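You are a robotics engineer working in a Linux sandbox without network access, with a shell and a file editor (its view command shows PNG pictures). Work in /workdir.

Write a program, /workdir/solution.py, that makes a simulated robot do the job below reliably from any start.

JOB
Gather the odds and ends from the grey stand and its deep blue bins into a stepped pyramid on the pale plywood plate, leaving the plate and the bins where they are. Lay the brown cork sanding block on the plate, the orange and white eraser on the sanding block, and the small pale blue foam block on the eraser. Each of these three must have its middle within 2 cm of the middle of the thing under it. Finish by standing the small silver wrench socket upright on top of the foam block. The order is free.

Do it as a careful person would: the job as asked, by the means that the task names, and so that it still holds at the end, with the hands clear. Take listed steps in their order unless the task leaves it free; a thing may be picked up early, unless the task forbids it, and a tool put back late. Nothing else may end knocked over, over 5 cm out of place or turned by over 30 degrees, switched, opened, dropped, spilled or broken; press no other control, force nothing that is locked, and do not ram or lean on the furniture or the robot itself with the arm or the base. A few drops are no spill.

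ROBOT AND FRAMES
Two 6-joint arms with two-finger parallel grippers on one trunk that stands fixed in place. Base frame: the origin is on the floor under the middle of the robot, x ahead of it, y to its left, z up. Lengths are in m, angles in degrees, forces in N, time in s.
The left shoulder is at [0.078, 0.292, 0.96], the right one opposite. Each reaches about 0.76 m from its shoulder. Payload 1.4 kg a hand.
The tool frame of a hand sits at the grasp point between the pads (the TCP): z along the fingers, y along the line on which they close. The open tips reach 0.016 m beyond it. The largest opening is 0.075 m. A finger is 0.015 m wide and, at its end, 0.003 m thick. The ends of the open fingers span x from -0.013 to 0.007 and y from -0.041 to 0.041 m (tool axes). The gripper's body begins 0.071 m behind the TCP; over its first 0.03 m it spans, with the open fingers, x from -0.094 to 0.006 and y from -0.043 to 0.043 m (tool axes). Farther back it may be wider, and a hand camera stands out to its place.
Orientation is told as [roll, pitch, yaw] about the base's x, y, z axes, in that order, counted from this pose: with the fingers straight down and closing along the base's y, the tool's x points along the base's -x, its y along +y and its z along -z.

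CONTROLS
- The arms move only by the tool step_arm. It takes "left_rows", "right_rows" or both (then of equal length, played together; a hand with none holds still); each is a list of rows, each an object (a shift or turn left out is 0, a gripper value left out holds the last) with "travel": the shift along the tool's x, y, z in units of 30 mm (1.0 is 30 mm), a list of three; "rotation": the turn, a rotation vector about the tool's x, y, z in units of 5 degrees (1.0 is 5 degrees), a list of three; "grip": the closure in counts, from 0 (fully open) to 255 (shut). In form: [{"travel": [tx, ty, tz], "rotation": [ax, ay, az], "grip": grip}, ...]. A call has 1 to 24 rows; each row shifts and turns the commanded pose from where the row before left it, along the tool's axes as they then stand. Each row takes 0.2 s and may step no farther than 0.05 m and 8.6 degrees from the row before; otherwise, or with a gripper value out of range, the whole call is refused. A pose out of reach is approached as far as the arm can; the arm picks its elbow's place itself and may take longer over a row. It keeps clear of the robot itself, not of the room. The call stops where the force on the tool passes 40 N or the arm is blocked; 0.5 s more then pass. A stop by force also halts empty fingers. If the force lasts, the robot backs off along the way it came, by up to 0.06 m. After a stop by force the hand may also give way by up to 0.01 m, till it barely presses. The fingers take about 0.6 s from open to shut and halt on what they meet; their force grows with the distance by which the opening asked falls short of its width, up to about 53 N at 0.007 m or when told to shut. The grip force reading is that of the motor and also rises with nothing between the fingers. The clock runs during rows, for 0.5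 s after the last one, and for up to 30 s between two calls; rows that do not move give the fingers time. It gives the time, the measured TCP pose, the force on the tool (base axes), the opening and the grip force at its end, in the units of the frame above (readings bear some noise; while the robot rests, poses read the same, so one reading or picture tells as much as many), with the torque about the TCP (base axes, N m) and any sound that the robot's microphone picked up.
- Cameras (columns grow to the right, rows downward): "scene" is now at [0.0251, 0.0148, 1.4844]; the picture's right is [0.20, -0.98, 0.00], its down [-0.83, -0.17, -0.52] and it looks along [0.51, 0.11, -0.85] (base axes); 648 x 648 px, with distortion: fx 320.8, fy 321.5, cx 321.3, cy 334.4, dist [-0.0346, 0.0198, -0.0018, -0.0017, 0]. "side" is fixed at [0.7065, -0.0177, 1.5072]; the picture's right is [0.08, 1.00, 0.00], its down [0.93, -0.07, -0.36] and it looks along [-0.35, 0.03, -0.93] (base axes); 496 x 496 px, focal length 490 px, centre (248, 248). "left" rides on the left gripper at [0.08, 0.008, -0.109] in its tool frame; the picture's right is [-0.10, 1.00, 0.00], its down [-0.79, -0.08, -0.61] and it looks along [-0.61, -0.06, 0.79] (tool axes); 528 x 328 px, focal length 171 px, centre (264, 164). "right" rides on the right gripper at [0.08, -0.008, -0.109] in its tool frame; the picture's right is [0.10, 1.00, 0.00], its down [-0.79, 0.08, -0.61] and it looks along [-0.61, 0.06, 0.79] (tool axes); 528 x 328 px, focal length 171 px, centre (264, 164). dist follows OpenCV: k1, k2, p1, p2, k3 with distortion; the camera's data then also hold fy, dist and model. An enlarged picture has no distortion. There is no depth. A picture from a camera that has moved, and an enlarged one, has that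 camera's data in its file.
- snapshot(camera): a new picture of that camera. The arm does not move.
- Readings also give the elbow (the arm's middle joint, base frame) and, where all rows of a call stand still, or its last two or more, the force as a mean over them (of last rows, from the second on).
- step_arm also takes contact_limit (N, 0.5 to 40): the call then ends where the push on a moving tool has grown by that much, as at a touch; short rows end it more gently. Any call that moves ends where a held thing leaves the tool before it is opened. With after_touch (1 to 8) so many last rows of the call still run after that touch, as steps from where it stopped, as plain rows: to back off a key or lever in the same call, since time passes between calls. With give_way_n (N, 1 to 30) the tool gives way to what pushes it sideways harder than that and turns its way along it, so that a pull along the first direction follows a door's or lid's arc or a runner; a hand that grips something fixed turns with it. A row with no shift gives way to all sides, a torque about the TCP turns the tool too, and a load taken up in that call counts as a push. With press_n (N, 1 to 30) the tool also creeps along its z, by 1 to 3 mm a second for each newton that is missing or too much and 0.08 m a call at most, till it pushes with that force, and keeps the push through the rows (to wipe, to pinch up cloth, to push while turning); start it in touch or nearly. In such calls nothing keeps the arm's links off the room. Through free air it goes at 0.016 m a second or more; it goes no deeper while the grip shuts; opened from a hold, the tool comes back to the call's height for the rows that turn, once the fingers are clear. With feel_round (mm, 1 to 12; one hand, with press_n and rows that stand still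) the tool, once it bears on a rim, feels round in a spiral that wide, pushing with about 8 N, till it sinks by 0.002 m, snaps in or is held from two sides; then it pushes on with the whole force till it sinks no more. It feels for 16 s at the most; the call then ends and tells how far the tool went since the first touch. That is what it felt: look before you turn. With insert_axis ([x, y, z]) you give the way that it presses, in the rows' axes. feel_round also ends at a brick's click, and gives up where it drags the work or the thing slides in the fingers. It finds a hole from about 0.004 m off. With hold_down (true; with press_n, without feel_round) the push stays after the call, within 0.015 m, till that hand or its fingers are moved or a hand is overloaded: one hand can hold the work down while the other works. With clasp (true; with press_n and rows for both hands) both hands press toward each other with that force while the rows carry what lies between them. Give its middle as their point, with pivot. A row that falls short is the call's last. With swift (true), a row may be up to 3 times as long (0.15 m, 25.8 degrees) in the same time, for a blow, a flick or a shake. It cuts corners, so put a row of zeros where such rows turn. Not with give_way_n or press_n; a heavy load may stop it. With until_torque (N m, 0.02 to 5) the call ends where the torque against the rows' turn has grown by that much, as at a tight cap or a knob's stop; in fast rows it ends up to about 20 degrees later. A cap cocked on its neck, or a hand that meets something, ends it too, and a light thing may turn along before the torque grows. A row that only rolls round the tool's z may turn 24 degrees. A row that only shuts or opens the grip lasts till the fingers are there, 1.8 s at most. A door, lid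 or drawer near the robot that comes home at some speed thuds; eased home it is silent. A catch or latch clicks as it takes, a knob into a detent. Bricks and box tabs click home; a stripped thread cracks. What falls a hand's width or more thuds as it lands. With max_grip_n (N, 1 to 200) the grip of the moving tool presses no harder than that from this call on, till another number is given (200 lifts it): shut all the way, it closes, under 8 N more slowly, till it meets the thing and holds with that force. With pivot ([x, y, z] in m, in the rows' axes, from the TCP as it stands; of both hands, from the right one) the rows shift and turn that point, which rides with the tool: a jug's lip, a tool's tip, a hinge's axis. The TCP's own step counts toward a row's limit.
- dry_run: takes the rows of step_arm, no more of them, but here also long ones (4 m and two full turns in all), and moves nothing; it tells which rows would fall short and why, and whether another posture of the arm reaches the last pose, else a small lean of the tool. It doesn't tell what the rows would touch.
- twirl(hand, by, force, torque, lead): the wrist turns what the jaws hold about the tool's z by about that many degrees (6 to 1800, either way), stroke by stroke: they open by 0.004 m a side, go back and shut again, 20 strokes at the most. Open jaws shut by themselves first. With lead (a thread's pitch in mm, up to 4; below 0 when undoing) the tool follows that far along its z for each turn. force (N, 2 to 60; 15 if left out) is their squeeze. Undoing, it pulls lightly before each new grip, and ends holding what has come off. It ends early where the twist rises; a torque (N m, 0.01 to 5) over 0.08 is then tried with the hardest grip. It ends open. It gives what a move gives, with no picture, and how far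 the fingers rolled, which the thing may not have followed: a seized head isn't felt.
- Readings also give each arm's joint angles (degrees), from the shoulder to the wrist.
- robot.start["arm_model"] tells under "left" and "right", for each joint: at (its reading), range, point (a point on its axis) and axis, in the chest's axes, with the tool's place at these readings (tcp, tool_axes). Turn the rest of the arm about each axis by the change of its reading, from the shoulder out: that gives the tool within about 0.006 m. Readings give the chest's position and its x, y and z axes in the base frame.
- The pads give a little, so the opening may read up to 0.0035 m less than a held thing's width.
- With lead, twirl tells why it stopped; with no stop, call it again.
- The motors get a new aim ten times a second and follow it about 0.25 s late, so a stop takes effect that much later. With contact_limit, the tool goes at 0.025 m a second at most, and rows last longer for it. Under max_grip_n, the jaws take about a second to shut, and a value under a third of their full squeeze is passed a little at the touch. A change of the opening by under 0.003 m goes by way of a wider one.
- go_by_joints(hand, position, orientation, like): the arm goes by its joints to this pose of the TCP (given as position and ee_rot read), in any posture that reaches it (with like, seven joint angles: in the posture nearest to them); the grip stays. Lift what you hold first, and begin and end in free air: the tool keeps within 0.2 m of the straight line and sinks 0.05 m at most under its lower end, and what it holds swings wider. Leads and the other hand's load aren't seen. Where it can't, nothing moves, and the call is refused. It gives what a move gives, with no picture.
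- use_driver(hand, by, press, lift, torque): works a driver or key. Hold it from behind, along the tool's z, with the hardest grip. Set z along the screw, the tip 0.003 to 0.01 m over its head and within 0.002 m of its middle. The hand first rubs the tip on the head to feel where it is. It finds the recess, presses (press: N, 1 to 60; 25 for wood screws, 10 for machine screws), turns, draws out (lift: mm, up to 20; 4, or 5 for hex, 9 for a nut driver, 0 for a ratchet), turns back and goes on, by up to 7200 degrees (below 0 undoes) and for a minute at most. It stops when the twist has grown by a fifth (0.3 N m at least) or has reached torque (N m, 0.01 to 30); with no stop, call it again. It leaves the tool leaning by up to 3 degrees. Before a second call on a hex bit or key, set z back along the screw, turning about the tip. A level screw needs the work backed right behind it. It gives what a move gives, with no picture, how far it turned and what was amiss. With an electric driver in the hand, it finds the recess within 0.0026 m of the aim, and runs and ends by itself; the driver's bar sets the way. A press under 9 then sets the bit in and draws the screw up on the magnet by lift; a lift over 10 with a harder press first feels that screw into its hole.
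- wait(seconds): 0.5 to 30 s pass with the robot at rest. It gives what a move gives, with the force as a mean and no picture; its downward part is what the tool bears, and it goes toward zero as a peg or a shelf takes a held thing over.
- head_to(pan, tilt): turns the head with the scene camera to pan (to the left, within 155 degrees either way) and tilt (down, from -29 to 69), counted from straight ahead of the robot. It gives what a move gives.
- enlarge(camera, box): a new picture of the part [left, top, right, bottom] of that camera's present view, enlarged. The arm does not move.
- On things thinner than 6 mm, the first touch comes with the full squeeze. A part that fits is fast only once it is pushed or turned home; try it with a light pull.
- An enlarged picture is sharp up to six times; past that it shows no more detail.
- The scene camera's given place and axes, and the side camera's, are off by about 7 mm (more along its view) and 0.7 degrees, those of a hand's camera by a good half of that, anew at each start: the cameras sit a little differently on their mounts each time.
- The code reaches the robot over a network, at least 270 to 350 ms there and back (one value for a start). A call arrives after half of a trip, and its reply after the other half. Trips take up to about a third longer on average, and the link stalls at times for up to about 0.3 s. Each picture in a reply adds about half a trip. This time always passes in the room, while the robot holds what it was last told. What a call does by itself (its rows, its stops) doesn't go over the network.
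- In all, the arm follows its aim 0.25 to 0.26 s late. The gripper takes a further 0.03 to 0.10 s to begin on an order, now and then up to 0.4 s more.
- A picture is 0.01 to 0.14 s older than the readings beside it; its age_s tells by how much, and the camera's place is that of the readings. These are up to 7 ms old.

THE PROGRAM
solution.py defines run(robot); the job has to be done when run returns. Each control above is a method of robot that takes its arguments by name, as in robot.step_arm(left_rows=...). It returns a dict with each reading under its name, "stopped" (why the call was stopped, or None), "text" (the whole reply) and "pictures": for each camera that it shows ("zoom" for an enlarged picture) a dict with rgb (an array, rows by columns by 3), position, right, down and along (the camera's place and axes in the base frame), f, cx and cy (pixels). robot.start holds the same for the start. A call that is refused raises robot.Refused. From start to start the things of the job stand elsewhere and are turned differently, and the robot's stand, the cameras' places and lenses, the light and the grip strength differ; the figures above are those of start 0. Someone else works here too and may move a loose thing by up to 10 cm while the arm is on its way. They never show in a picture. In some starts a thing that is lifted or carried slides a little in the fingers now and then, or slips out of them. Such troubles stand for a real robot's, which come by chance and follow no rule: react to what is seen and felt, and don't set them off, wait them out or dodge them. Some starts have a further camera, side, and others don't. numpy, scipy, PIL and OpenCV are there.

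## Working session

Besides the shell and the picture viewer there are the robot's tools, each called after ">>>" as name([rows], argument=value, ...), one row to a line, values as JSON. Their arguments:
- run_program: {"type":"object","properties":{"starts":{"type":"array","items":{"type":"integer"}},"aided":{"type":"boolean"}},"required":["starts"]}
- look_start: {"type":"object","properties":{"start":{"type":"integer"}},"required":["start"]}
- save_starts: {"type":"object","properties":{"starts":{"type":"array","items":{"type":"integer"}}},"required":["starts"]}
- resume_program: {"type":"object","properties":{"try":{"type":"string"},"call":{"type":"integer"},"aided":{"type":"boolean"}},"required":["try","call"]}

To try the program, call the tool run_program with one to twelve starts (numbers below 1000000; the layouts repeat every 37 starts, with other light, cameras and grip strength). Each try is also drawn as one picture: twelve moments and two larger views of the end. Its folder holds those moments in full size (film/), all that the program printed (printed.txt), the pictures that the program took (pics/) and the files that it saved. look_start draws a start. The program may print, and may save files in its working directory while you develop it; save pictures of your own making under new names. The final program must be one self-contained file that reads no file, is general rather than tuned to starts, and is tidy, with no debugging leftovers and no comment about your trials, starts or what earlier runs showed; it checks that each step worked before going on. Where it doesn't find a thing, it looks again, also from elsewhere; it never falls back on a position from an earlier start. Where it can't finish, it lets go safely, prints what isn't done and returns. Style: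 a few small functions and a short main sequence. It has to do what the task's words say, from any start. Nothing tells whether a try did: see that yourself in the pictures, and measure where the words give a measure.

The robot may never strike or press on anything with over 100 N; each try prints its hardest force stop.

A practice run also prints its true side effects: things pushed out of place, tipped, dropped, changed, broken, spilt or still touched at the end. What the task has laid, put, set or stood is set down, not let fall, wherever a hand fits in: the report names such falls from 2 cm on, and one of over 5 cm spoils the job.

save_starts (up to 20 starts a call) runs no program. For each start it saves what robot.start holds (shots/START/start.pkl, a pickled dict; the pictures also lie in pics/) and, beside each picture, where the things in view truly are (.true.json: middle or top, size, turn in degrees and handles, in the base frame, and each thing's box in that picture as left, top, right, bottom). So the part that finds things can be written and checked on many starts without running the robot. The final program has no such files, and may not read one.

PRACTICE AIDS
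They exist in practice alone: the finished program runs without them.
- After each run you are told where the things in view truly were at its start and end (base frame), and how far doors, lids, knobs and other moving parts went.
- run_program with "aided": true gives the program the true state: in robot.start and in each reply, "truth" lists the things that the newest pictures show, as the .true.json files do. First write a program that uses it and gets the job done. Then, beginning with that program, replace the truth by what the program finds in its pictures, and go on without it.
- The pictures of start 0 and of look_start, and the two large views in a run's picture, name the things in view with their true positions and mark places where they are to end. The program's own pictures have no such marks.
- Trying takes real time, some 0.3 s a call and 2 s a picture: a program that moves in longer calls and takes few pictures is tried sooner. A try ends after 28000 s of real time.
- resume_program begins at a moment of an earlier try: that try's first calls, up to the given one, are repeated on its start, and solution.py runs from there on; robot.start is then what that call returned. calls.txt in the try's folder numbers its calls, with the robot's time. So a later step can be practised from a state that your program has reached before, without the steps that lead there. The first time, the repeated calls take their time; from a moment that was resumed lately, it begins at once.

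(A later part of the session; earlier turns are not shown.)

```bash
cd /workdir && cat src/c_arm.py
```

```text
# ---------------------------------------------------------------- arms and cameras

class Linkage:
    """Kinematics of one arm in degrees: a yaw, three pitches, a yaw and a roll."""
    AXES = (2, 1, 1, 1, 2, 0)
    LEAST_BEND = 7.0

    def __init__(self, start, hand):
        model, joints = start["arm_model"][hand], [0, 1, 3, 4, 5, 6]
        points, axes, ranges, at = (np.array(model[key])[joints] for key in ("point", "axis", "range", "at"))
        chest = pose_of(start["chest position"], np.transpose(start["chest axes"]))
        points, axes = apply(chest, points), unit(axes @ chest[:3, :3].T)
        tool = chest @ pose_of(model["tcp"], np.transpose(model["tool_axes"]))
        wrist = points[4] + axes[4] * ((points[5] - points[4]) @ axes[4])
        self.base = np.r_[points[0, :2], points[1, 2]]
        self.links = np.r_[0, length(np.diff([self.base, *points[1:4], wrist], axis=0)), 0]
        self.to_tool = pose_of(axes=about(1, 90)) @ pose_of((tool[:3, 3] - wrist) @ tool[:3, :3])
        angles = self.angles(tool)
        signs = np.sign((self.motions(angles)[3:].T * axes).sum(1))
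        self.limits = np.sort(angles[:, None] + signs[:, None] * (ranges - at[:, None]), 1)
        self.limits[2, 0] = max(self.limits[2, 0], self.LEAST_BEND)

    def frames(self, angles):
        steps = [pose_of((link, 0, 0), about(axis, angles[..., k]))
                 for k, (link, axis) in enumerate(zip(self.links, self.AXES))]
        return list(itertools.accumulate([pose_of(self.base)] + steps, np.matmul))[1:]

    def pose(self, angles):
        return self.frames(angles)[-1] @ self.to_tool

    def motions(self, angles):
        """The tool's twist for one degree of each joint, as columns."""
        frames, tool = self.frames(angles), self.pose(angles)[:3, 3]
        axes = np.array([frame[:3, axis] for frame, axis in zip(frames, self.AXES)])
        return np.radians(np.hstack([np.cross(axes, [tool - frame[:3, 3] for frame in frames]), axes])).T

    def angles(self, pose):
        """Joint angles for tool poses; the elbow comes out straight where one is out of reach."""
        _, offset, upper, fore, short, _ = self.links
        wrist = pose @ np.linalg.inv(self.to_tool)
        x, y, z = (wrist[..., k, 3] - self.base[k] for k in range(3))
        yaw = np.arctan2(y, x)
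        local = about(2, -np.degrees(yaw)) @ wrist[..., :3, :3]
        pitch = np.pi / 2 - np.arctan2(local[..., 0, 0], -local[..., 2, 0])
        out, down = np.hypot(x, y) - offset - short * np.cos(pitch), -z - short * np.sin(pitch)
        bend = np.arccos(np.clip((out ** 2 + down ** 2 - upper ** 2 - fore ** 2) / (2 * upper * fore), -1, 1))
        shoulder = np.arctan2(down, out) - np.arctan2(fore * np.sin(bend), upper + fore * np.cos(bend))
        return np.degrees(np.stack([yaw, shoulder, bend, pitch - shoulder - bend,
                                    np.arcsin(np.clip(local[..., 1, 0], -1, 1)),
                                    np.arctan2(-local[..., 1, 2], local[..., 1, 1])], -1))

    def margin(self, angles):
        """Degrees to the nearest limit. The wrist must also stay ahead of the trunk or above it."""
        wrist = self.frames(angles)[3][..., :3, 3] - TRUNK[1]
        return np.minimum(300 * np.maximum(wrist[..., 0] - 0.049, wrist[..., 2]),
                          np.minimum(angles - self.limits[:, 0], self.limits[:, 1] - angles).min(-1))


class Unknown:
    """Six numbers that the pictures reveal bit by bit."""

    def __init__(self):
        self.value = np.zeros(6)

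    def correct(self, change):
        self.value = self.value + change


class Belief:
    """Kalman filter over the things' poses and the robot's errors, six numbers to a part."""

    def __init__(self):
        self.slots, self.covariance = {}, np.zeros((0, 0))

    def loosen(self, part, covariance, keep=1.0):
        """Adds doubt about a part, after keeping only so much of its former error."""
        if part not in self.slots:
            self.slots[part] = slice(len(self.covariance), len(self.covariance) + 6)
            self.covariance = np.pad(self.covariance, (0, 6))
        slot = self.slots[part]
        self.covariance[slot] *= keep
        self.covariance[:, slot] *= keep
        self.covariance[slot, slot] += covariance

    def matrix(self, links):
        matrix = np.zeros((6, len(self.covariance)))
        for part, link in links.items():
            matrix[:, self.slots[part]] = link
        return matrix

    def doubt(self, links):
        """Covariance of a twist that depends on the parts through the matrices in `links`."""
        return self.matrix(links) @ self.covariance @ self.matrix(links).T

    def update(self, links, prior, found):
        shared = self.covariance @ self.matrix(links).T
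        change = shared @ np.linalg.solve(prior, found.twist)
        gain = found.information @ np.linalg.inv(np.eye(6) + prior @ found.information)
        self.covariance = self.covariance - shared @ (gain + gain.T) @ shared.T / 2
        for part, slot in self.slots.items():
            part.correct(change[slot])


def enlarged(robot, camera, pose, points):
    """An enlarged picture of the part of a camera's view that holds these points."""
    picture = robot.start["pictures"][camera]
    pixels, (rows, columns) = View(picture, pose).pixels(points), picture["rgb"].shape[:2]
    half = int(np.clip(np.ptp(pixels, axis=0).max() / 2, rows / 12, rows // 2))
    x, y = np.clip((pixels.min(0) + pixels.max(0)) / 2, half, (columns - half, rows - half)).astype(int).tolist()
    return robot.enlarge(camera=camera, box=[x - half, y - half, x + half, y + half])["pictures"]["zoom"]


class Head:
    """The head camera."""

    def __init__(self, robot, belief):
        self.robot, self.error, self.white = robot, Unknown(), None
        belief.loosen(self.error, spread(0.007, 0.009, 0.6, 0.6))

    def camera(self):
        return nudged(camera_pose(self.robot.start["pictures"]["scene"]), self.error.value)

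    def camera_errors(self):
        return {self.error: np.eye(6)}

    def close_up(self, points):
        view = View(enlarged(self.robot, "scene", self.camera(), points), self.camera())
        self.white = view.balance(points.mean(0), self.white)
        return view


class Arm:
    """One arm: where it truly is, and how to get it to a true pose in spite of its friction."""
    FRICTION = np.array([0.23, 0.85, 0.4, 0.3, 0.27, 0.27])  # degrees that a joint stops short
    STRETCH = np.array([0, -0.5, 1, -0.5, 0, 0])  # a motion that a nearly straight arm reads poorly
    DRIFT = spread(0.0025, 0.0025, 0.5, 0.5)  # the part of its error that changes with posture

    def __init__(self, robot, hand, belief):
        self.robot, self.hand, self.belief = robot, hand, belief
        self.side = 1 if hand == "left" else -1
        self.linkage = Linkage(robot.start, hand)
        self.offsets, self.drift = Unknown(), Unknown()
        self.read(robot.start)
        self.aim = self.angles
        self.ways, self.friction, self.sag = np.zeros(6), self.FRICTION, np.zeros(6)
        self.held, self.shut, self.white, self.mount_known, self.snags = None, False, None, False, []
        picture = robot.start["pictures"][hand]
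        self.mount = np.linalg.inv(self.linkage.pose(self.angles)) @ camera_pose(picture)
        self.view(picture, WORK_AREA.mean(0))
        self.forget_errors()

    def forget_errors(self):
        """The joints' offsets tilt the hand by degrees but shift the fingertips only a little."""
        places = pose_of(grid((0.35, 0.55), [0.15 * self.side], [0.65]), FINGERS_DOWN)
        shifts = np.vstack([self.linkage.motions(angles)[:3] for angles in self.linkage.angles(places)])
        information = np.diag(np.array([1.0, 2.0, 3.0, 4.0, 2.0, 2.0]) ** -2) + shifts.T @ shifts / 0.009 ** 2
        for part, covariance in ((self.offsets, np.linalg.inv(information)), (self.drift, self.DRIFT)):
            part.value = np.zeros(6)
            self.belief.loosen(part, covariance, keep=0.0)

    def read(self, reply):
        axes = Rotation.from_euler("xyz", reply[self.hand + "_ee_rot"], degrees=True).as_matrix() @ FINGERS_DOWN
        self.angles = self.linkage.angles(pose_of(reply[self.hand + "_position"], axes))
        self.opening = reply[self.hand + "_grip_width"]

    def pose_at(self, angles):
        """The tool's true pose at these joint readings."""
        return nudged(self.linkage.pose(angles + self.offsets.value), self.drift.value)

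    def angles_for(self, pose):
        return self.linkage.angles(nudged(pose, -self.drift.value)) - self.offsets.value

    def margin(self, pose):
        """Degrees between the joints and their limits at true poses. Those of a nearly straight elbow count for less."""
        angles = self.angles_for(pose)
        spare = angles[..., 2] + min(self.offsets.value[2], 0) - Linkage.LEAST_BEND
        return np.minimum(self.linkage.margin(angles), np.minimum(spare, abs(spare) * (abs(spare) + 14) / 62))

    def pose(self):
        return self.pose_at(self.angles)

    def camera(self):
        return self.pose() @ self.mount

    def camera_errors(self):
        to_camera = lever(self.pose()[:3, :3] @ self.mount[:3, 3])
        return {self.offsets: to_camera @ self.linkage.motions(self.angles + self.offsets.value), self.drift: to_camera}

    def view(self, picture, spot):
        """The hand camera's picture in the tool frame. The open fingers tell how the camera sits."""
        view = View(picture, self.camera())
        self.white = view.balance(spot, self.white)
        view.pose, fingers = self.mount, Fingers(self.opening, pose_of())
        if not self.mount_known and self.opening > WIDEST - 0.002 and view.focal < 250:
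            link = -lever(-view.eye)
            found = fit(view, fingers, [], link @ spread(0.0035, 0.0035, 0.4, 0.4) @ link.T)
            self.mount_known = found.strength > 0.55
            if self.mount_known:
                view.pose = self.mount = nudged(self.mount, np.linalg.solve(link, found.twist))
        for finger in fingers.corners:
            view.mask(finger[:, :4].reshape(-1, 3))
            view.mask(finger[:, 3:].reshape(-1, 3))
        view.mask(grid((-0.094, 0.007), (-0.05, 0.05), (-0.058, -0.16)))
        return view

    def close_up(self, points):
        view = self.view(enlarged(self.robot, self.hand, self.camera(), points), points.mean(0))
        self.hide_load(view)
        return view

    def hide_load(self, view):
        """Masks the held thing in a view in the tool frame, and takes that view into the base frame."""
        if self.held:
            view.mask(apply(self.held.pose, grid(*[(-1, 1)] * 3) * self.held.half))
        view.pose = self.camera()

    def step(self, rows, **options):
        """Plays rows. Gives why the robot stopped early, if it did."""
        for first in range(0, len(rows), 24):
            before = self.angles
            reply = self.robot.step_arm(**{self.hand + "_rows": rows[first:first + 24]}, **options)
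            self.read(reply)
            keep = np.exp(-np.abs(self.angles - before).max() / 50)
            self.drift.value *= keep
            self.belief.loosen(self.drift, (1 - keep ** 2) * self.DRIFT, keep)
            if reply["stopped"] or "out of reach" in reply["text"]:
                self.aim = self.angles + self.sag
                return reply["stopped"] or "out of reach"
        return None

    def rows_along(self, aims, pace):
        """Rows through these joint angles at `pace` metres a row; slower with a stretched arm, which would swing."""
        poses = self.linkage.pose(aims)
        twists = twist_between(poses[:-1], poses[1:])
        bending = np.abs(np.diff(aims[:, 2])) * ramp(aims[1:, 2], 75, 40)
        effort = np.max([length(twists[:, :3]) / pace, length(twists[:, 3:]) / 0.125, bending / (100 * pace)], 0)
        effort = np.r_[0, effort.cumsum()]
        marks = np.linspace(0, effort[-1], int(effort[-1]) + 2)
        poses = self.linkage.pose(np.stack([np.interp(marks, effort, joint) for joint in aims.T], 1))
        return [{"travel": (step[:3, 3] / 0.03).tolist(), "rotation": np.degrees(turn_vector(step[:3, :3]) / 5).tolist()}
                for step in np.linalg.inv(poses[:-1]) @ poses[1:]]

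    def follow(self, path, pace=0.03, free=True):
        """Moves through joint readings. Each joint is led by its friction, learnt in free air."""
        aims = [self.aim]
        for before, angles in zip([self.angles, *path], path):
            self.ways = np.clip(self.ways + (angles - before) / 0.08, -1, 1)
            aims.append(np.clip(angles + self.ways * self.friction + self.sag, *(self.linkage.limits + (-3, 0)).T))
        self.aim = aims[-1]
        stopped = self.step(self.rows_along(np.array(aims), pace) + [{}])
        goal = self.pose_at(path[-1])
        if stopped or (free and length((goal - self.pose())[:3, 3]) > 0.03):
            if not self.has_lost_load():
                self.snags.append(goal)
            raise Trouble(f"the {self.hand} arm stopped: {stopped or 'held up'}")
        miss = path[-1] - self.angles
        miss -= ramp(self.angles[2], 35, 15) * miss[2] * self.STRETCH
        if free and np.abs(miss).max() < 2.5:
            self.sag = self.sag + 0.5 * miss
            self.friction = np.clip(self.friction + 0.2 * miss * self.ways, 0.3 * self.FRICTION, 1.6 * self.FRICTION)

    def move(self, goal, pace=0.015, free=True):
        """Straight to a true pose."""
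        path = straight(self.pose(), goal)
        if self.margin(path[-1]) < -2:
            raise Trouble(f"the {self.hand} arm cannot reach there")
        self.follow(self.angles_for(path[1:]), pace, free)

    def settle(self, goal, tolerance, free=True):
        """Corrects until the tool is within `tolerance` of the goal sideways, twice that in height."""
        for _ in range(4):
            if length((self.pose() - goal)[:3, 3] * (1, 1, 0.5)) < tolerance:
                break
            self.move(goal, free=free)

    def dread(self, poses):
        """Cost of poses that are like those which the hand has failed to get to."""
        cost = np.zeros(poses.shape[:-2])
        for snag in self.snags:
            apart = length((poses - snag)[..., :2, 3]) / 0.04, length(length((poses - snag)[..., :3, :3])) / 0.5
            cost += 2.5 * np.exp(-np.hypot(*apart) ** 2)
        return cost

    def has_lost_load(self):
        return self.held is not None and self.opening < self.held.half.min()

    def grip(self, opening, force=200):
        self.shut = opening == 0
        stopped = self.step([{"grip": round(255 * (1 - opening / WIDEST))}, {}], max_grip_n=force)
        if stopped:
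            raise Trouble(f"the {self.hand} fingers stopped: {stopped}")
```

```bash
cd /workdir && cat src/d_cell.py
```

```text
# ---------------------------------------------------------------- seeing the work

SIDES = np.array([np.eye(3), about(0, 180), about(0, 90), about(0, -90), about(1, 90), about(1, -90)])
RESTS = {"bin": [0], "plate": [0], "block": [0, 2], "eraser": [0, 2], "foam": [0, 2, 4], "socket": [0, 2]}
RESTING = spread(0.02, 0.0003, 0.2, 8.0)  # doubt about a thing just found lying flat
# How a held thing may have moved: slide, swing, doubts about shift, swing and skew, and how readily that is believed.
SEATS = [(0.0, 0.0, 0.0015, 0.04, 0.015, 0.13),  # not at all
         (0.0, 0.0, 0.0035, 0.03, 0.015, 0.03),  # shifted
         *[(0.006, swing, 0.0015, 0.04, 0.015, 0.0) for swing in (-0.16, 0.0, 0.16)],  # slid down and swung
         (0.003, 0.0, 0.006, 0.15, 0.12, -0.1)]  # askew


def rests_on(thing, support):
    return abs(thing.foot - support.top) < 0.004 and support.covers(thing.middle)


class Cell:
    """The robot and what it knows of the things on the stand."""

    def __init__(self, robot):
        self.robot, self.belief = robot, Belief()
        self.head = Head(robot, self.belief)
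        self.arms = [Arm(robot, hand, self.belief) for hand in ("left", "right")]
        self.things, self.bins, self.stand, self.lost_at = {}, [], None, []
        self.handled = set()  # kinds that may have fallen on another side

    def others(self, thing=None):
        return [other for other in [*self.things.values(), *self.bins] if other is not thing]

    def boxes(self, but=None, grow=0.0):
        return [box for other in [*self.others(), self.stand] if other not in (but, None) for box in other.boxes(grow)]

    def screens(self, thing):
        """The boxes that may hide a thing; what it lies on does not."""
        return [(pose, half) for pose, half in self.boxes(self.things.get(thing.kind, thing), 0.001)
                if pose[2, 3] + np.abs(pose[2, :3]) @ half > thing.foot + 0.006]

    def bounds(self):
        """Boxes for what hems the work in."""
        return placed(pose_of(), [BELOW, TRUNK]) + (placed(self.stand.pose, [RACK, WALL]) if self.stand else [])

    def enter(self, thing, covariance):
        self.belief.loosen(thing, covariance, keep=0.0)
        if thing.kind == "bin":
            self.bins.append(thing)
        else:
            self.things[thing.kind] = thing

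    def forget(self, thing):
        if thing.kind == "bin":
            self.bins.remove(thing)
        else:
            self.things.pop(thing.kind, None)

    def lose(self, thing):
        """Forgets a thing and notes where to look for it first."""
        self.forget(thing)
        spot = thing.middle
        for other in self.bins:
            if other.covers(thing.middle):
                self.belief.loosen(other, spread(0.006, 0.0003, 0.2, 2.0))
                spot = other.middle
        if all(length((spot - other)[:2]) > 0.06 for other in self.lost_at):
            self.lost_at.append(spot)

    def load_on(self, thing):
        return [other for other in self.things.values() if rests_on(other, thing)]

    def doubt_stack(self):
        """Allows for the things on the plate having been nudged, the uppermost most of all."""
        for thing in self.others(self.things.get("plate")):
            if thing.kind != "bin" and thing.foot > STAND_TOP + 0.008:
                self.belief.loosen(thing, spread(0.004, 0.0002, 0.1, 4.0) * (0.08 if self.load_on(thing) else 1))

    def ground(self, kind, points):
        """The height of what a thing of this kind would lie on at these points."""
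        height = np.full(points.shape[:-1], STAND_TOP)
        below = [] if kind == "bin" else self.bins + [self.things[k] for k in STACK[:STACK.index(kind)] if k in self.things]
        for other in below:
            top = STAND_TOP + BIN_FLOOR if other.kind == "bin" else other.top
            height = np.where(other.covers(points), np.maximum(height, top), height)
        return height


def is_good(found, least=1.0):
    return found.contrast > 0.3 * least and found.strength > 0.3 * least


def merit(found):
    return min(found.contrast, 1.0) + 2 * found.strength


def expectation(cell, source, thing):
    """How the thing's place in a camera's view depends on what is unknown, and the doubt about it."""
    offset = thing.middle - source.camera()[:3, 3]
    links = {part: -lever(offset) @ link for part, link in source.camera_errors().items()}
    links[thing] = np.eye(6)
    return links, cell.belief.doubt(links) + spread(0.0007, 0.0007, 0.3, 0.4)


def observe(cell, source, view, thing, least=1.0):
    """Looks for a thing where it is believed to be and learns from it. Tells if it was there."""
    view.pose = source.camera()
    links, prior = expectation(cell, source, thing)
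    found = fit(view, thing, cell.screens(thing), prior)
    if not is_good(found, least) or found.twist @ np.linalg.solve(prior, found.twist) > 40:
        return False
    cell.belief.update(links, prior, found)
    view.pose = source.camera()
    return True


def doubt_posture(cell, arm, view, thing):
    """Allows for a larger error of the arm where that fits the thing's edges clearly better."""
    links, prior = expectation(cell, arm, thing)
    extra = spread(0.005, 0.005, 2.0, 1.0)
    tight, loose = (fit(view, thing, cell.screens(thing), doubt)
                    for doubt in (prior, prior + links[arm.drift] @ extra @ links[arm.drift].T))
    if loose.contrast > 0.8 and loose.strength > max(0.55, tight.strength + (0.035 if thing.kind == "block" else 0.06)):
        cell.belief.loosen(arm.drift, extra)


def share_in_view(cell, view, thing):
    """How much of the thing's own colour, and of its surroundings, the picture should show."""
    return min(in_view(view, points, cell.screens(thing)).mean() for points in thing.marks(view.eye, thing.pose, 0.001))


def likely_spots(cell, view, model, area):
    """Places in an area for the thing's middle at which the picture has its colour."""
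    spacing = np.clip(0.2 * np.median(model.half), 0.002, 0.008)
    spots = grid(*(np.arange(low, high, spacing) for low, high in area.T), [0])
    spots = spots[cell.stand.covers(spots, 0.02)] if cell.stand else spots
    spots[:, 2] = cell.ground(model.kind, spots) + model.extent(UP)
    if model.kind == "socket":
        return socket_spots(cell, view, model, spots)
    near = cv2.dilate(np.nan_to_num(view.likeness(model.colour)[..., 0]), np.ones((9, 9)))
    return spots[sample(near, view.pixels(spots)) > 0.5]


def socket_spots(cell, view, model, spots):
    """The free spots that stand out from a ring round them, but for those in a bin that is none of ours."""
    lift, radii, share = (model.half[2], (0.013, 0.02), 0.74) if model.colour == "hole" else (0.0, (0.034, 0.03), 0.6)

    def ring(colour, radius, count):
        offsets = radius * about(2, np.arange(count) * 360 / count)[:, :, 0] + lift * UP
        return sample(view.likeness(colour), view.pixels(spots[:, None] + offsets))[..., 0]

    for radius, count in zip(radii, (4, 12)):
        spots = spots[(ring(model.colour, 0, 1) - ring(model.colour, radius, count) > 0.25).mean(1) > share]
    if not len(spots):
        return spots
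    foreign = np.nan_to_num(ring("bin", 0.02, 12)).mean(1) > 0.4
    for other in cell.bins:
        foreign &= ~other.covers(spots, 0.05)
    free = distance_to(cell.boxes(), np.float32(spots + 0.003 * UP)) > 0.006
    return spots[free & ~foreign & ~hidden_by(cell.boxes(), view.eye, spots + lift * UP)]


def candidates(cell, view, kind, area, rest):
    """The poses within an area, resting on the side `rest`, that best match the picture's colours."""
    model = make_thing(kind, pose_of(axes=rest))
    spots = likely_spots(cell, view, model, area)
    if not len(spots):
        return []
    yaws = [0] if model.colour == "hole" else np.arange(0, 360 if kind == "eraser" else 180, 15)
    scores, centre = [], spots.mean(0)
    for yaw in yaws:
        marks = model.marks(view.eye, pose_of(centre, about(2, yaw) @ rest), 1.5 / view.scale(centre))
        marks = [points[::len(points) // 36 + 1] - centre for points in marks]
        scores.append(view.contrast(model.colour, *(view.pixels(spots[:, None] + points) for points in marks)))
    best, poses = np.max(scores, 0), []
    for _ in range(6):
        index = np.argmax(best)
        if best[index] > 0.25:
            poses.append(pose_of(spots[index], about(2, yaws[np.argmax(scores, 0)[index]]) @ rest))
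        best[length(spots - spots[index]) < min(model.half[1] + 0.005, 0.04)] = 0
    turns = {"bin": (0, 180), "glint": range(0, 180, 30)}.get(model.colour, [0])
    return [pose_of(pose[:3, 3], about(2, yaw) @ pose[:3, :3]) for pose in poses for yaw in turns]


def search(cell, view, kind, area):
    """What in an area may be a thing of this kind, the best first."""
    finds, rests = [], RESTS[kind] if kind in cell.handled else [0]
    for pose in [pose for rest in SIDES[rests] for pose in candidates(cell, view, kind, area, rest)]:
        thing = make_thing(kind, pose)
        for _ in range(2):
            found = fit(view, thing, cell.screens(thing), spread(0.006, 0.003, 0.5, 8.0))
            thing.correct(found.twist * (1, 1, 0, 0, 0, 1))
        thing.pose[2, 3] += cell.ground(kind, thing.middle) - thing.foot
        taken = kind == "bin" and any(other.covers(thing.middle, 0.06) for other in cell.bins)
        if is_good(found) and not taken:
            thing.merit = merit(found) + 0.06 * abs(pose[2, 2])
            finds.append(thing)
    return sorted(finds, key=lambda thing: -thing.merit)


def locate(cell, source, view, kind, area):
    """Finds a thing in a picture and takes it into the belief. Tells if it was found."""
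    view.pose = source.camera()
    finds = search(cell, view, kind, area)
    for _ in range(3):
        if finds:
            best, spot = finds[:1], finds[0].middle
            finds = [other for other in finds if length(other.middle - spot) > 0.02]
            if max(SIZES[kind]) < 0.08:
                view = source.close_up(corners(around(spot, 0.06)))
                best = search(cell, view, kind, around(spot, 0.025))[:1]
            for thing in best:
                cell.enter(thing, RESTING)
                if observe(cell, source, view, thing, 1.45 if thing.colour == "hole" else 1.3):
                    return True
                cell.forget(thing)
    return False


def locate_stand(cell, view):
    """The bins stand in a row along the stand, which tells where to look for its corner."""
    cell.stand = Stand(cell.bins)
    cell.belief.loosen(cell.stand, spread(0.035, 0.0003, 0.1, 2.0))
    observe(cell, cell.head, view, cell.stand, 0.7)


def corners(area):
    return grid(*area.T, [STAND_TOP])


def around(point, reach):
    return point[:2] + np.array([[-reach], [reach]])


def refit_held(arm, view):
    """Finds how the held thing now sits between the fingers."""
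    down, fits = -arm.pose()[2, :3] * (1, 0, 1), []
    for slide, swing, play, sway, skew, bonus in SEATS:
        thing = make_thing(arm.held.kind, nudged(arm.held.pose, np.r_[slide * down, 0, swing, 0]))
        found = fit(view, thing, [], np.diag(np.array([play, 0.0005, play, skew, sway, skew]) ** 2))
        if is_good(found, 1.3):
            fits.append((found.strength + 0.3 * min(found.contrast, 1) + bonus, nudged(thing.pose, found.twist)))
    if fits:
        arm.held.pose = max(fits, key=lambda item: item[0])[1]


def has_moved(cell, arm, view, thing):
    """Whether the picture shows the thing clearly better somewhere else."""
    here = fit(view, thing, cell.screens(thing), expectation(cell, arm, thing)[1])
    if merit(here) > 2.1:
        return length(here.twist[:2]) > 0.03
    return any(length(other.middle - thing.middle) > 0.03 and other.merit > max(2.0, merit(here) + 0.4)
               for other in search(cell, view, thing.kind, around(thing.middle, 0.11)))


def is_amiss(cell, source, view, thing):
    """Whether a thing that was not made out is truly gone from its place, or only half hidden."""
    share = share_in_view(cell, view, thing)
    if share > 0.6:
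        cell.belief.loosen(thing, spread(0.008, 0.001, 1.0, 8.0))
        return not observe(cell, source, view, thing, 1.2)
    return share > 0.3 and colour_fit(view, thing, cell.screens(thing), spread(0.002, 0.002, 0.5, 2.0))[1] < 0.25


def look(cell, arm, wanted=None):
    """Takes a hand camera picture and learns from all it shows. The wanted thing must not be amiss."""
    picture = cell.robot.snapshot(camera=arm.hand)["pictures"][arm.hand]
    view = arm.view(picture, cell.things["plate"].middle if "plate" in cell.things else WORK_AREA.mean(0))
    if arm.held:
        refit_held(arm, view)
    arm.hide_load(view)
    if wanted and wanted.kind in ("block", "eraser", "foam") and share_in_view(cell, view, wanted) > 0.4:
        doubt_posture(cell, arm, view, wanted)
        if not cell.load_on(wanted) and has_moved(cell, arm, view, wanted):
            cell.lose(wanted)
            raise Trouble(f"the {wanted.kind} has been moved")
    seen, unseen = [], []
    for thing in sorted(cell.others(), key=lambda other: (other is not wanted, other.kind == "bin", length(other.middle - view.eye))):
        if view.scale(thing.middle) > 400 and share_in_view(cell, view, thing) > 0.25:
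            (seen if observe(cell, arm, view, thing, 1.0 if thing is wanted else 1.3) else unseen).append(thing)
    if wanted in unseen and is_amiss(cell, arm, view, wanted):
        for thing in sorted(unseen, key=lambda other: -other.top):
            if thing is wanted or (thing.kind != "bin" and not cell.load_on(thing) and is_amiss(cell, arm, view, thing)):
                cell.lose(thing)
        if not seen and (wanted.kind == "plate" or len(unseen) > 2):
            arm.forget_errors()
        raise Trouble(f"the {wanted.kind} is not where it was")
    return view
```

```bash
cd /workdir && cat src/e_plan.py
```

```text
# ---------------------------------------------------------------- planning

Grip = namedtuple("Grip", "pose contact forward width cost")
Plan = namedtuple("Plan", "cost arm opening grasp release")  # the tool in the thing's frame; the thing at its goal
NO_PLAN = Plan(np.inf, None, None, None, None)
GRIP_FORCE = {"block": 50, "eraser": 25, "foam": 20, "socket": 30}


def points_along(*path):
    return np.vstack([np.linspace(a, b, int(length(np.subtract(b, a)) / 0.005) + 2) for a, b in zip(path, path[1:])])


@functools.lru_cache(maxsize=32)
def finger_points(opening):
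    """Points on the long inner edges of the fingers, which sweep in as they close."""
    return np.vstack([points_along(*edge[1:]) for finger in Fingers(opening, pose_of()).corners for edge in finger[::2]])


@functools.lru_cache(maxsize=32)
def hand_points(arm, opening):
    """Points on the edges of fingers, body, motor and camera in the tool frame."""
    parts = [arm.mount[:3, 3] + (0.007, 0, -0.017) + 0.012 * grid(*[(-1, 0, 1)] * 3) @ arm.mount[:3, :3].T,
             points_along((-0.014, 0, -0.121), (0.08, 0, -0.121)), points_along((-0.09, 0, -0.09), (-0.09, 0, -0.125))]
    for (inner, back, tip, front), side in zip(Fingers(opening, pose_of()).corners, (1, -1)):
        parts += [points_along(*back), points_along(*front), points_along(back[4], front[4]),
                  points_along(inner[0], tip[0]), inner[1:2], tip[1:2],
                  points_along(back[5] * (1, 0, 1), back[5]), points_along(front[5] * (1, 0, 1), front[5]),
                  points_along((-0.094, side * 0.043, -0.095), (0.006, side * 0.043, -0.095)),
                  points_along((-0.044, side * 0.031, -0.095), (-0.044, side * 0.031, -0.2))]
    return np.vstack(parts)


def obstacles(cell, but=None):
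    return cell.boxes(but) + cell.bounds()


def yaw_of(axes):
    """The heading of the x axis or, if that stands steeply, of the y axis."""
    return np.degrees(np.arctan2(*axes[1::-1, 0 if abs(axes[2, 0]) < 0.7 else 1]))


def crowding(poses, points, boxes):
    """Cost of coming near boxes: the fingertips need 3 mm, the rest of the hand 14 mm."""
    wanted = np.float32(np.interp(-points[:, 2], (-0.012, 0.045), (0.003, 0.014)))
    room = (distance_to(boxes, np.float32(apply(poses, points))) / wanted).reshape(len(poses), -1).min(1)
    return np.where(room > 0.1, 10 * (1 - np.minimum(room, 1)) ** 2, np.inf)


def strain(arm, poses):
    """Cost of working near the arm's limits, at these poses and on the way down to them."""
    cost, steep = np.full(poses.shape[:-2], np.inf), poses[..., 2, 2] < -0.45
    margin = np.minimum(arm.margin(poses[steep]), arm.margin(raised(poses[steep], 0.13)) + 3)
    swing = length(poses[steep][:, :3, 1] - arm.pose()[:3, 1])
    cost[steep] = np.where(margin > 0, 3 * ramp(margin, 16, 0) ** 2 + 0.15 * swing + arm.dread(poses[steep]), np.inf)
    return cost


def blind_way(cell, arm, thing, poses):
    """How much of the way down to these poses a bin's wall hides the thing from the hand's camera."""
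    walls = [box for other in cell.bins if other.covers(thing.middle, 0.1) for box in other.boxes()]
    eyes = (poses @ arm.mount)[..., None, :3, 3] + np.outer(np.arange(0.01, 0.16, 0.02), UP)
    return 0.02 * hidden_by(walls, thing.middle, eyes.reshape(-1, 3)).reshape(eyes.shape[:-1]).sum(-1)


def grip_places(thing, reach):
    """How far from its middle a thing of this half length may be gripped, and the costs."""
    play = reach - 0.011
    shifts = np.linspace(-play, play, 2 * int(play / 0.0095) + 1) if play > 0.0095 else [0.0]
    end = {0.006 - reach: 2.5} if thing.kind in ("eraser", "foam") else {}
    return {**{shift: (shift / 0.035) ** 2 for shift in shifts}, **end}


def grips_on(thing):
    """Ways to hold a thing squarely as it lies."""
    upright = thing.kind == "socket" and abs(thing.pose[2, 2]) > 0.7
    for heading in about(2, np.arange(0, 360, 15) if upright else yaw_of(thing.pose) + np.arange(0, 360, 90)):
        forward, width = heading[:, 0], 2 * thing.extent(heading[:, 1])
        places = grip_places(thing, thing.extent(forward)) if width < WIDEST - 0.008 else {}
        for pitch, (shift, cost) in itertools.product(range(-44, 57, 4), places.items()):
            axes, slope = heading @ about(1, -pitch) @ FINGERS_DOWN, np.radians(pitch)
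            sunk = (grip_depth(thing) - 0.008 * abs(np.sin(slope))) / 2
            contact = np.r_[(thing.middle + shift * forward)[:2], thing.top - sunk]
            pad = np.array([-0.003, 0, 0.016]) - np.array([0.1, 0, 1]) * sunk / np.cos(slope)
            yield Grip(pose_of(contact - axes @ pad, axes), contact, forward, width, cost + (pitch / (25 if upright else 45)) ** 2)


def grip_depth(thing):
    return 0.65 * (thing.top - thing.foot) + 0.001


def leaning_grasps(thing, grip, opening):
    """The grip rolled, turned or made shallower, as beside a wall; the closing fingers square the thing."""
    roll, yaw, lift = grid(np.arange(-18, 19, 3), (-24, -16, -8, -4, 0, 4, 8, 16, 24), (0, 0.005)).T
    slant, depth = np.abs(np.sin(np.radians(roll))) / 2, grip_depth(thing)
    lift += np.maximum(0, opening * slant - (thing.top - thing.foot - depth - 0.001))
    bite = depth - lift - grip.width * slant
    leans = about(2, yaw) @ turn(np.radians(roll)[:, None] * grip.forward)
    poses = pose_of(grip.contact + lift[:, None] * UP, leans) @ pose_of(-grip.contact) @ grip.pose
    costs = (roll / 10) ** 2 + (yaw / 13) ** 2 + 100 * lift + 4 * ramp(bite, 0.007, 0.003) ** 2
    return poses[bite > 0.003], costs[bite > 0.003]


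def openings_for(width):
    """How far the fingers may open round a thing, and the cost of leaving it little room."""
    return {min(WIDEST, width + 2 * play): cost for play, cost in ((0.0045, 1.0), (0.007, 0.4), (0.015, 0.0))}


class Goal:
    """Where a thing is to be set down: in the middle of another thing, or at a spot on the stand."""

    def __init__(self, support=None, base=None, spot=None):
        self.support, self.base, self.spot = support, base, spot

    @property
    def middle(self):
        """The middle of the support, drawn inward where that overhangs the base on which it lies."""
        if not self.base:
            return self.support.middle if self.support else self.spot
        offset = (self.support.middle - self.base.middle) @ self.base.pose[:3, :3]
        safe = np.maximum(self.base.half - 0.011, 0)
        return self.support.middle - self.base.pose[:3, :3] @ (offset - np.clip(offset, -safe, safe)) / 2

    @property
    def level(self):
        return self.support.top if self.support else STAND_TOP

    def pose(self, kind, axes):
        """The thing's pose there for axes relative to the support."""
        axes = about(2, yaw_of(self.support.pose) if self.support else 0) @ axes
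        foot = np.r_[self.middle[:2], self.level]
        return pose_of(foot + np.multiply.outer(np.abs(axes[..., 2, :]) @ SIZES[kind] / 2, UP), axes)

    def turns(self, kind):
        """The ways in which the thing may lie there, and their costs: flat and in line is best."""
        sides, yaws = SIDES[:2 if self.support else RESTS[kind][-1] + 2], np.arange(0, 360, 15)
        askew = np.abs(np.sin(np.radians(yaws))) * (0.0 if kind == "socket" or not self.support else 0.8)
        costs = askew[:, None] + np.array([0.0, 2.0, 6.0, 6.0, 6.0, 6.0])[:len(sides)]
        return (about(2, yaws)[:, None] @ sides).reshape(-1, 3, 3), costs.ravel()


def cheapest(poses, costs, *shapes):
    """Cost and index of the best pose, counting the worst crowding of the shapes, each (points, boxes)."""
    best, order = (np.inf, 0), np.argsort(costs)
    for batch in np.split(order, (8, 32, 96)):
        batch = batch[costs[batch] < best[0]]
        if len(batch):
            best = min(best, *zip(costs[batch] + np.max([crowding(poses[batch], *shape) for shape in shapes], 0), batch))
    return best


def releasing(kind, goal, axes, holds):
    """Tool poses that set a thing down with the tool at `holds` in its frame, and its fall if the tips stick out."""
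    poses = goal.pose(kind, axes) @ holds
    tips = apply(poses, grid(FINGER[0, 1:3], (-0.02, 0.02), FINGER[:1, 0]))
    falls = np.maximum(goal.level + 0.002 - tips[..., 2].min(-1), 0)
    return raised(poses, falls[..., None]), falls


def release_options(arm, kind, goal, holds):
    """Tool poses for all the ways in which the thing may lie at the goal, and their costs."""
    axes, costs = goal.turns(kind)
    poses, falls = releasing(kind, goal, axes, holds[..., None, :, :])
    return poses, costs + strain(arm, poses) + np.where(falls < 0.015, 600 * falls, np.inf)


class Planner:
    """Finds how one of these arms can take a thing, as it now lies, to a goal in one grip."""

    def __init__(self, cell, thing, arms):
        self.thing, self.arms, self.grips = thing, arms, list(grips_on(thing))
        self.to_thing = np.linalg.inv(thing.pose)
        self.holds = self.to_thing @ np.array([grip.pose for grip in self.grips])
        self.everything, self.others = obstacles(cell), obstacles(cell, thing)
        self.cell, self.grasps = cell, {}

    def grasp(self, arm, k, opening):
        """Cost and pose of the best way to get the fingers round the thing for a grip."""
        if (arm, k, opening) not in self.grasps:
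            poses, costs = leaning_grasps(self.thing, self.grips[k], opening)
            costs += strain(arm, poses) + (blind_way(self.cell, arm, self.thing, poses) / 0.11) ** 2
            cost, index = cheapest(poses, costs, (hand_points(arm, opening), self.everything),
                                   (finger_points(self.grips[k].width), self.others))
            self.grasps[arm, k, opening] = cost, self.to_thing @ poses[index]
        return self.grasps[arm, k, opening]

    def easiest(self, limit):
        """The least cost of gripping the thing at all, if that is under the limit."""
        for arm, (k, grip) in itertools.product(self.arms, sorted(enumerate(self.grips), key=lambda item: item[1].cost)):
            for opening, tight in openings_for(grip.width).items():
                if grip.cost + tight < limit:
                    limit = min(limit, grip.cost + tight + self.grasp(arm, k, opening)[0])
        return limit

    def plan(self, goal):
        best, options = NO_PLAN, []
        for arm in self.arms:
            releases, costs = release_options(arm, self.thing.kind, goal, self.holds)
            options += [(grip.cost + tight + costs[k], arm, k, opening, releases[k])
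                        for k, grip in enumerate(self.grips) for opening, tight in openings_for(grip.width).items()]
        for costs, arm, k, opening, releases in sorted(options, key=lambda option: option[0].min()):
            if costs.min() >= best.cost:
                break
            cost, grasp = self.grasp(arm, k, opening)
            if cost + costs.min() < best.cost:
                cost, index = cheapest(releases, cost + costs, (hand_points(arm, opening), self.others),
                                       (finger_points(self.grips[k].width), self.others))
                if cost < best.cost:
                    best = Plan(cost, arm, opening, grasp, goal.pose(self.thing.kind, goal.turns(self.thing.kind)[0][index]))
        return best


def free_spots(cell, thing, near):
    """Goals on clear parts of the stand, those near a point first."""
    spots = apply(cell.stand.pose, grid(*(np.arange(-reach, reach, 0.01) for reach in cell.stand.half[:2] - 0.07), [0]))
    spots[:, 2] = STAND_TOP
    spots = spots[distance_to(cell.boxes(thing, 0.02), np.float32(spots)) > thing.half.max()]
    spots = spots[cell.ground("plate", spots) == STAND_TOP]
    while len(spots):
        spot = spots[np.argmin(length(spots - near))]
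        spots = spots[length(spots - spot) > 0.06]
        yield Goal(spot=spot)


def plan_route(cell, planner, goal):
    """The first leg of the best way to the goal: straight there or, to grip anew, by way of the stand."""
    thing, plan = planner.thing, planner.plan(goal) if goal else NO_PLAN
    cost, route = plan.cost, (plan, goal)
    for count, stop in enumerate(free_spots(cell, thing, cell.things["plate"].middle) if cost > 4.5 else ()):
        if count >= (8 if cost < np.inf else 20):
            break
        first = planner.plan(stop)
        if first.cost + 1.5 < cost:
            with supposing(thing, first.release):
                total = first.cost + 1.5 + (Planner(cell, thing, cell.arms).plan(goal).cost if goal else 0.0)
            if total < cost:
                cost, route = total, (first, stop)
    return route


@contextlib.contextmanager
def supposing(thing, pose):
    lying, thing.pose = thing.pose, pose
    yield
    thing.pose = lying


def room_round(cell, thing, pose):
    """How far the thing at this pose is from the others, and from the walls of the bin that it is in."""
    points = np.float32(apply(pose, grid((-1, 1), (-1, 1), (-1, 1)) * thing.half))
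    rooms = [distance_to(cell.boxes(thing), points)]
    for other in cell.bins:
        outside = distance_to([(other.pose, other.half + UP)], points)
        rooms.append(-outside - BIN_WALL if other.covers(thing.middle) else outside)
    return np.min(rooms)


def pushes_on(cell, thing):
    """Straight pushes with a fingertip that does not slide: its start, its end, and where the thing ends."""
    inertia = (np.sum(thing.half ** 2) - thing.extent(UP) ** 2) / 3.5
    least = min(0.003, room_round(cell, thing, thing.pose) - 0.002)
    for yaw, along, slant in grid(yaw_of(thing.pose) + np.arange(0, 360, 90), np.linspace(-0.8, 0.8, 5), (-35, -18, 0, 18, 35)):
        (inward, sideways, _), step = about(2, yaw).T, 0.005 * about(2, yaw + slant)[:, 0]
        point = thing.middle - inward * thing.extent(inward) + along * sideways * thing.extent(sideways)
        pose, start = thing.pose, point - 0.012 * inward
        for count in range(1, 15):
            offset = point - pose[:3, 3]
            spin = np.degrees(np.cross(offset, step)[2] / (inertia + offset @ offset))
            pose, point, slant = pose_of(point + step, about(2, spin)) @ pose_of(-point) @ pose, point + step, slant - spin
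            if abs(slant) > 45 or room_round(cell, thing, pose) < max(least, 0.001):
                break
            if count >= 5 and count % 3 == 2:
                yield start, point - 1.2 * step, pose


def awkwardness(cell, thing, pose):
    """A rough cost for gripping the thing at this pose: how near it is to others, how askew in a bin."""
    askew = sum(np.sin(2 * np.radians(yaw_of(pose) - yaw_of(other.pose))) ** 2 for other in cell.bins if other.covers(pose[:3, 3]))
    return 6 * ramp(room_round(cell, thing, pose), 0.04, 0.0) ** 2 + 2 * askew


def pushing_poses(cell, thing, arm, start, end):
    """Cost and tool poses, from start to end, of the best way to lead the shut fingertips along a push."""
    yaw, pitch, roll = grid(np.arange(0, 360, 15), np.arange(-36, 49, 12), np.arange(-30, 31, 6)).T
    axes = about(2, yaw + yaw_of(cell.bins[0].pose)) @ about(0, roll) @ about(1, -pitch) @ FINGERS_DOWN
    height = thing.foot + 0.003 + np.abs(axes[:, 2, :2]) @ (0.0075, 0.004)
    tips = np.linspace(start, end, 3) * (1, 1, 0) + height[:, None, None] * UP
    poses = pose_of(tips - (axes @ (-0.0025, 0, 0.016))[:, None], axes[:, None])
    costs, points = (pitch / 45) ** 2 + (roll / 30) ** 2 + strain(arm, poses).max(1), hand_points(arm, 0.0)
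    usable = np.isfinite(costs)
    if usable.any():
        costs[usable] += crowding(poses[usable, 0], points, thing.boxes())
    cost, index = cheapest(poses, costs, (points, obstacles(cell, thing)))
    return cost, poses[index]


def plan_push(cell, thing, limit):
    """An arm and its poses in the thing's frame for a push after which a grip costs less than the limit."""
    pushes = sorted(((awkwardness(cell, thing, push[2]) + 10 * length(push[1] - push[0]), *push)
                     for push in pushes_on(cell, thing)), key=lambda push: push[0])
    best, tried = None, []
    for rough, start, end, pose in pushes[:200]:
        if len(tried) > 8 or rough > limit:
            break
        if any(length(twist_between(pose, other) * (1, 1, 0, 0, 0, 0.03)) < 0.018 for other in tried):
            continue
        cost, poses, arm = min(((*pushing_poses(cell, thing, arm, start, end), arm) for arm in cell.arms), key=lambda way: way[0])
        if cost / 2 < limit:
            tried.append(pose)
            with supposing(thing, pose):
                total = cost / 2 + Planner(cell, thing, cell.arms).easiest(limit - cost / 2)
            if total < limit - 0.01:
                best, limit = (arm, np.linalg.inv(thing.pose) @ poses), total
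    return best
```

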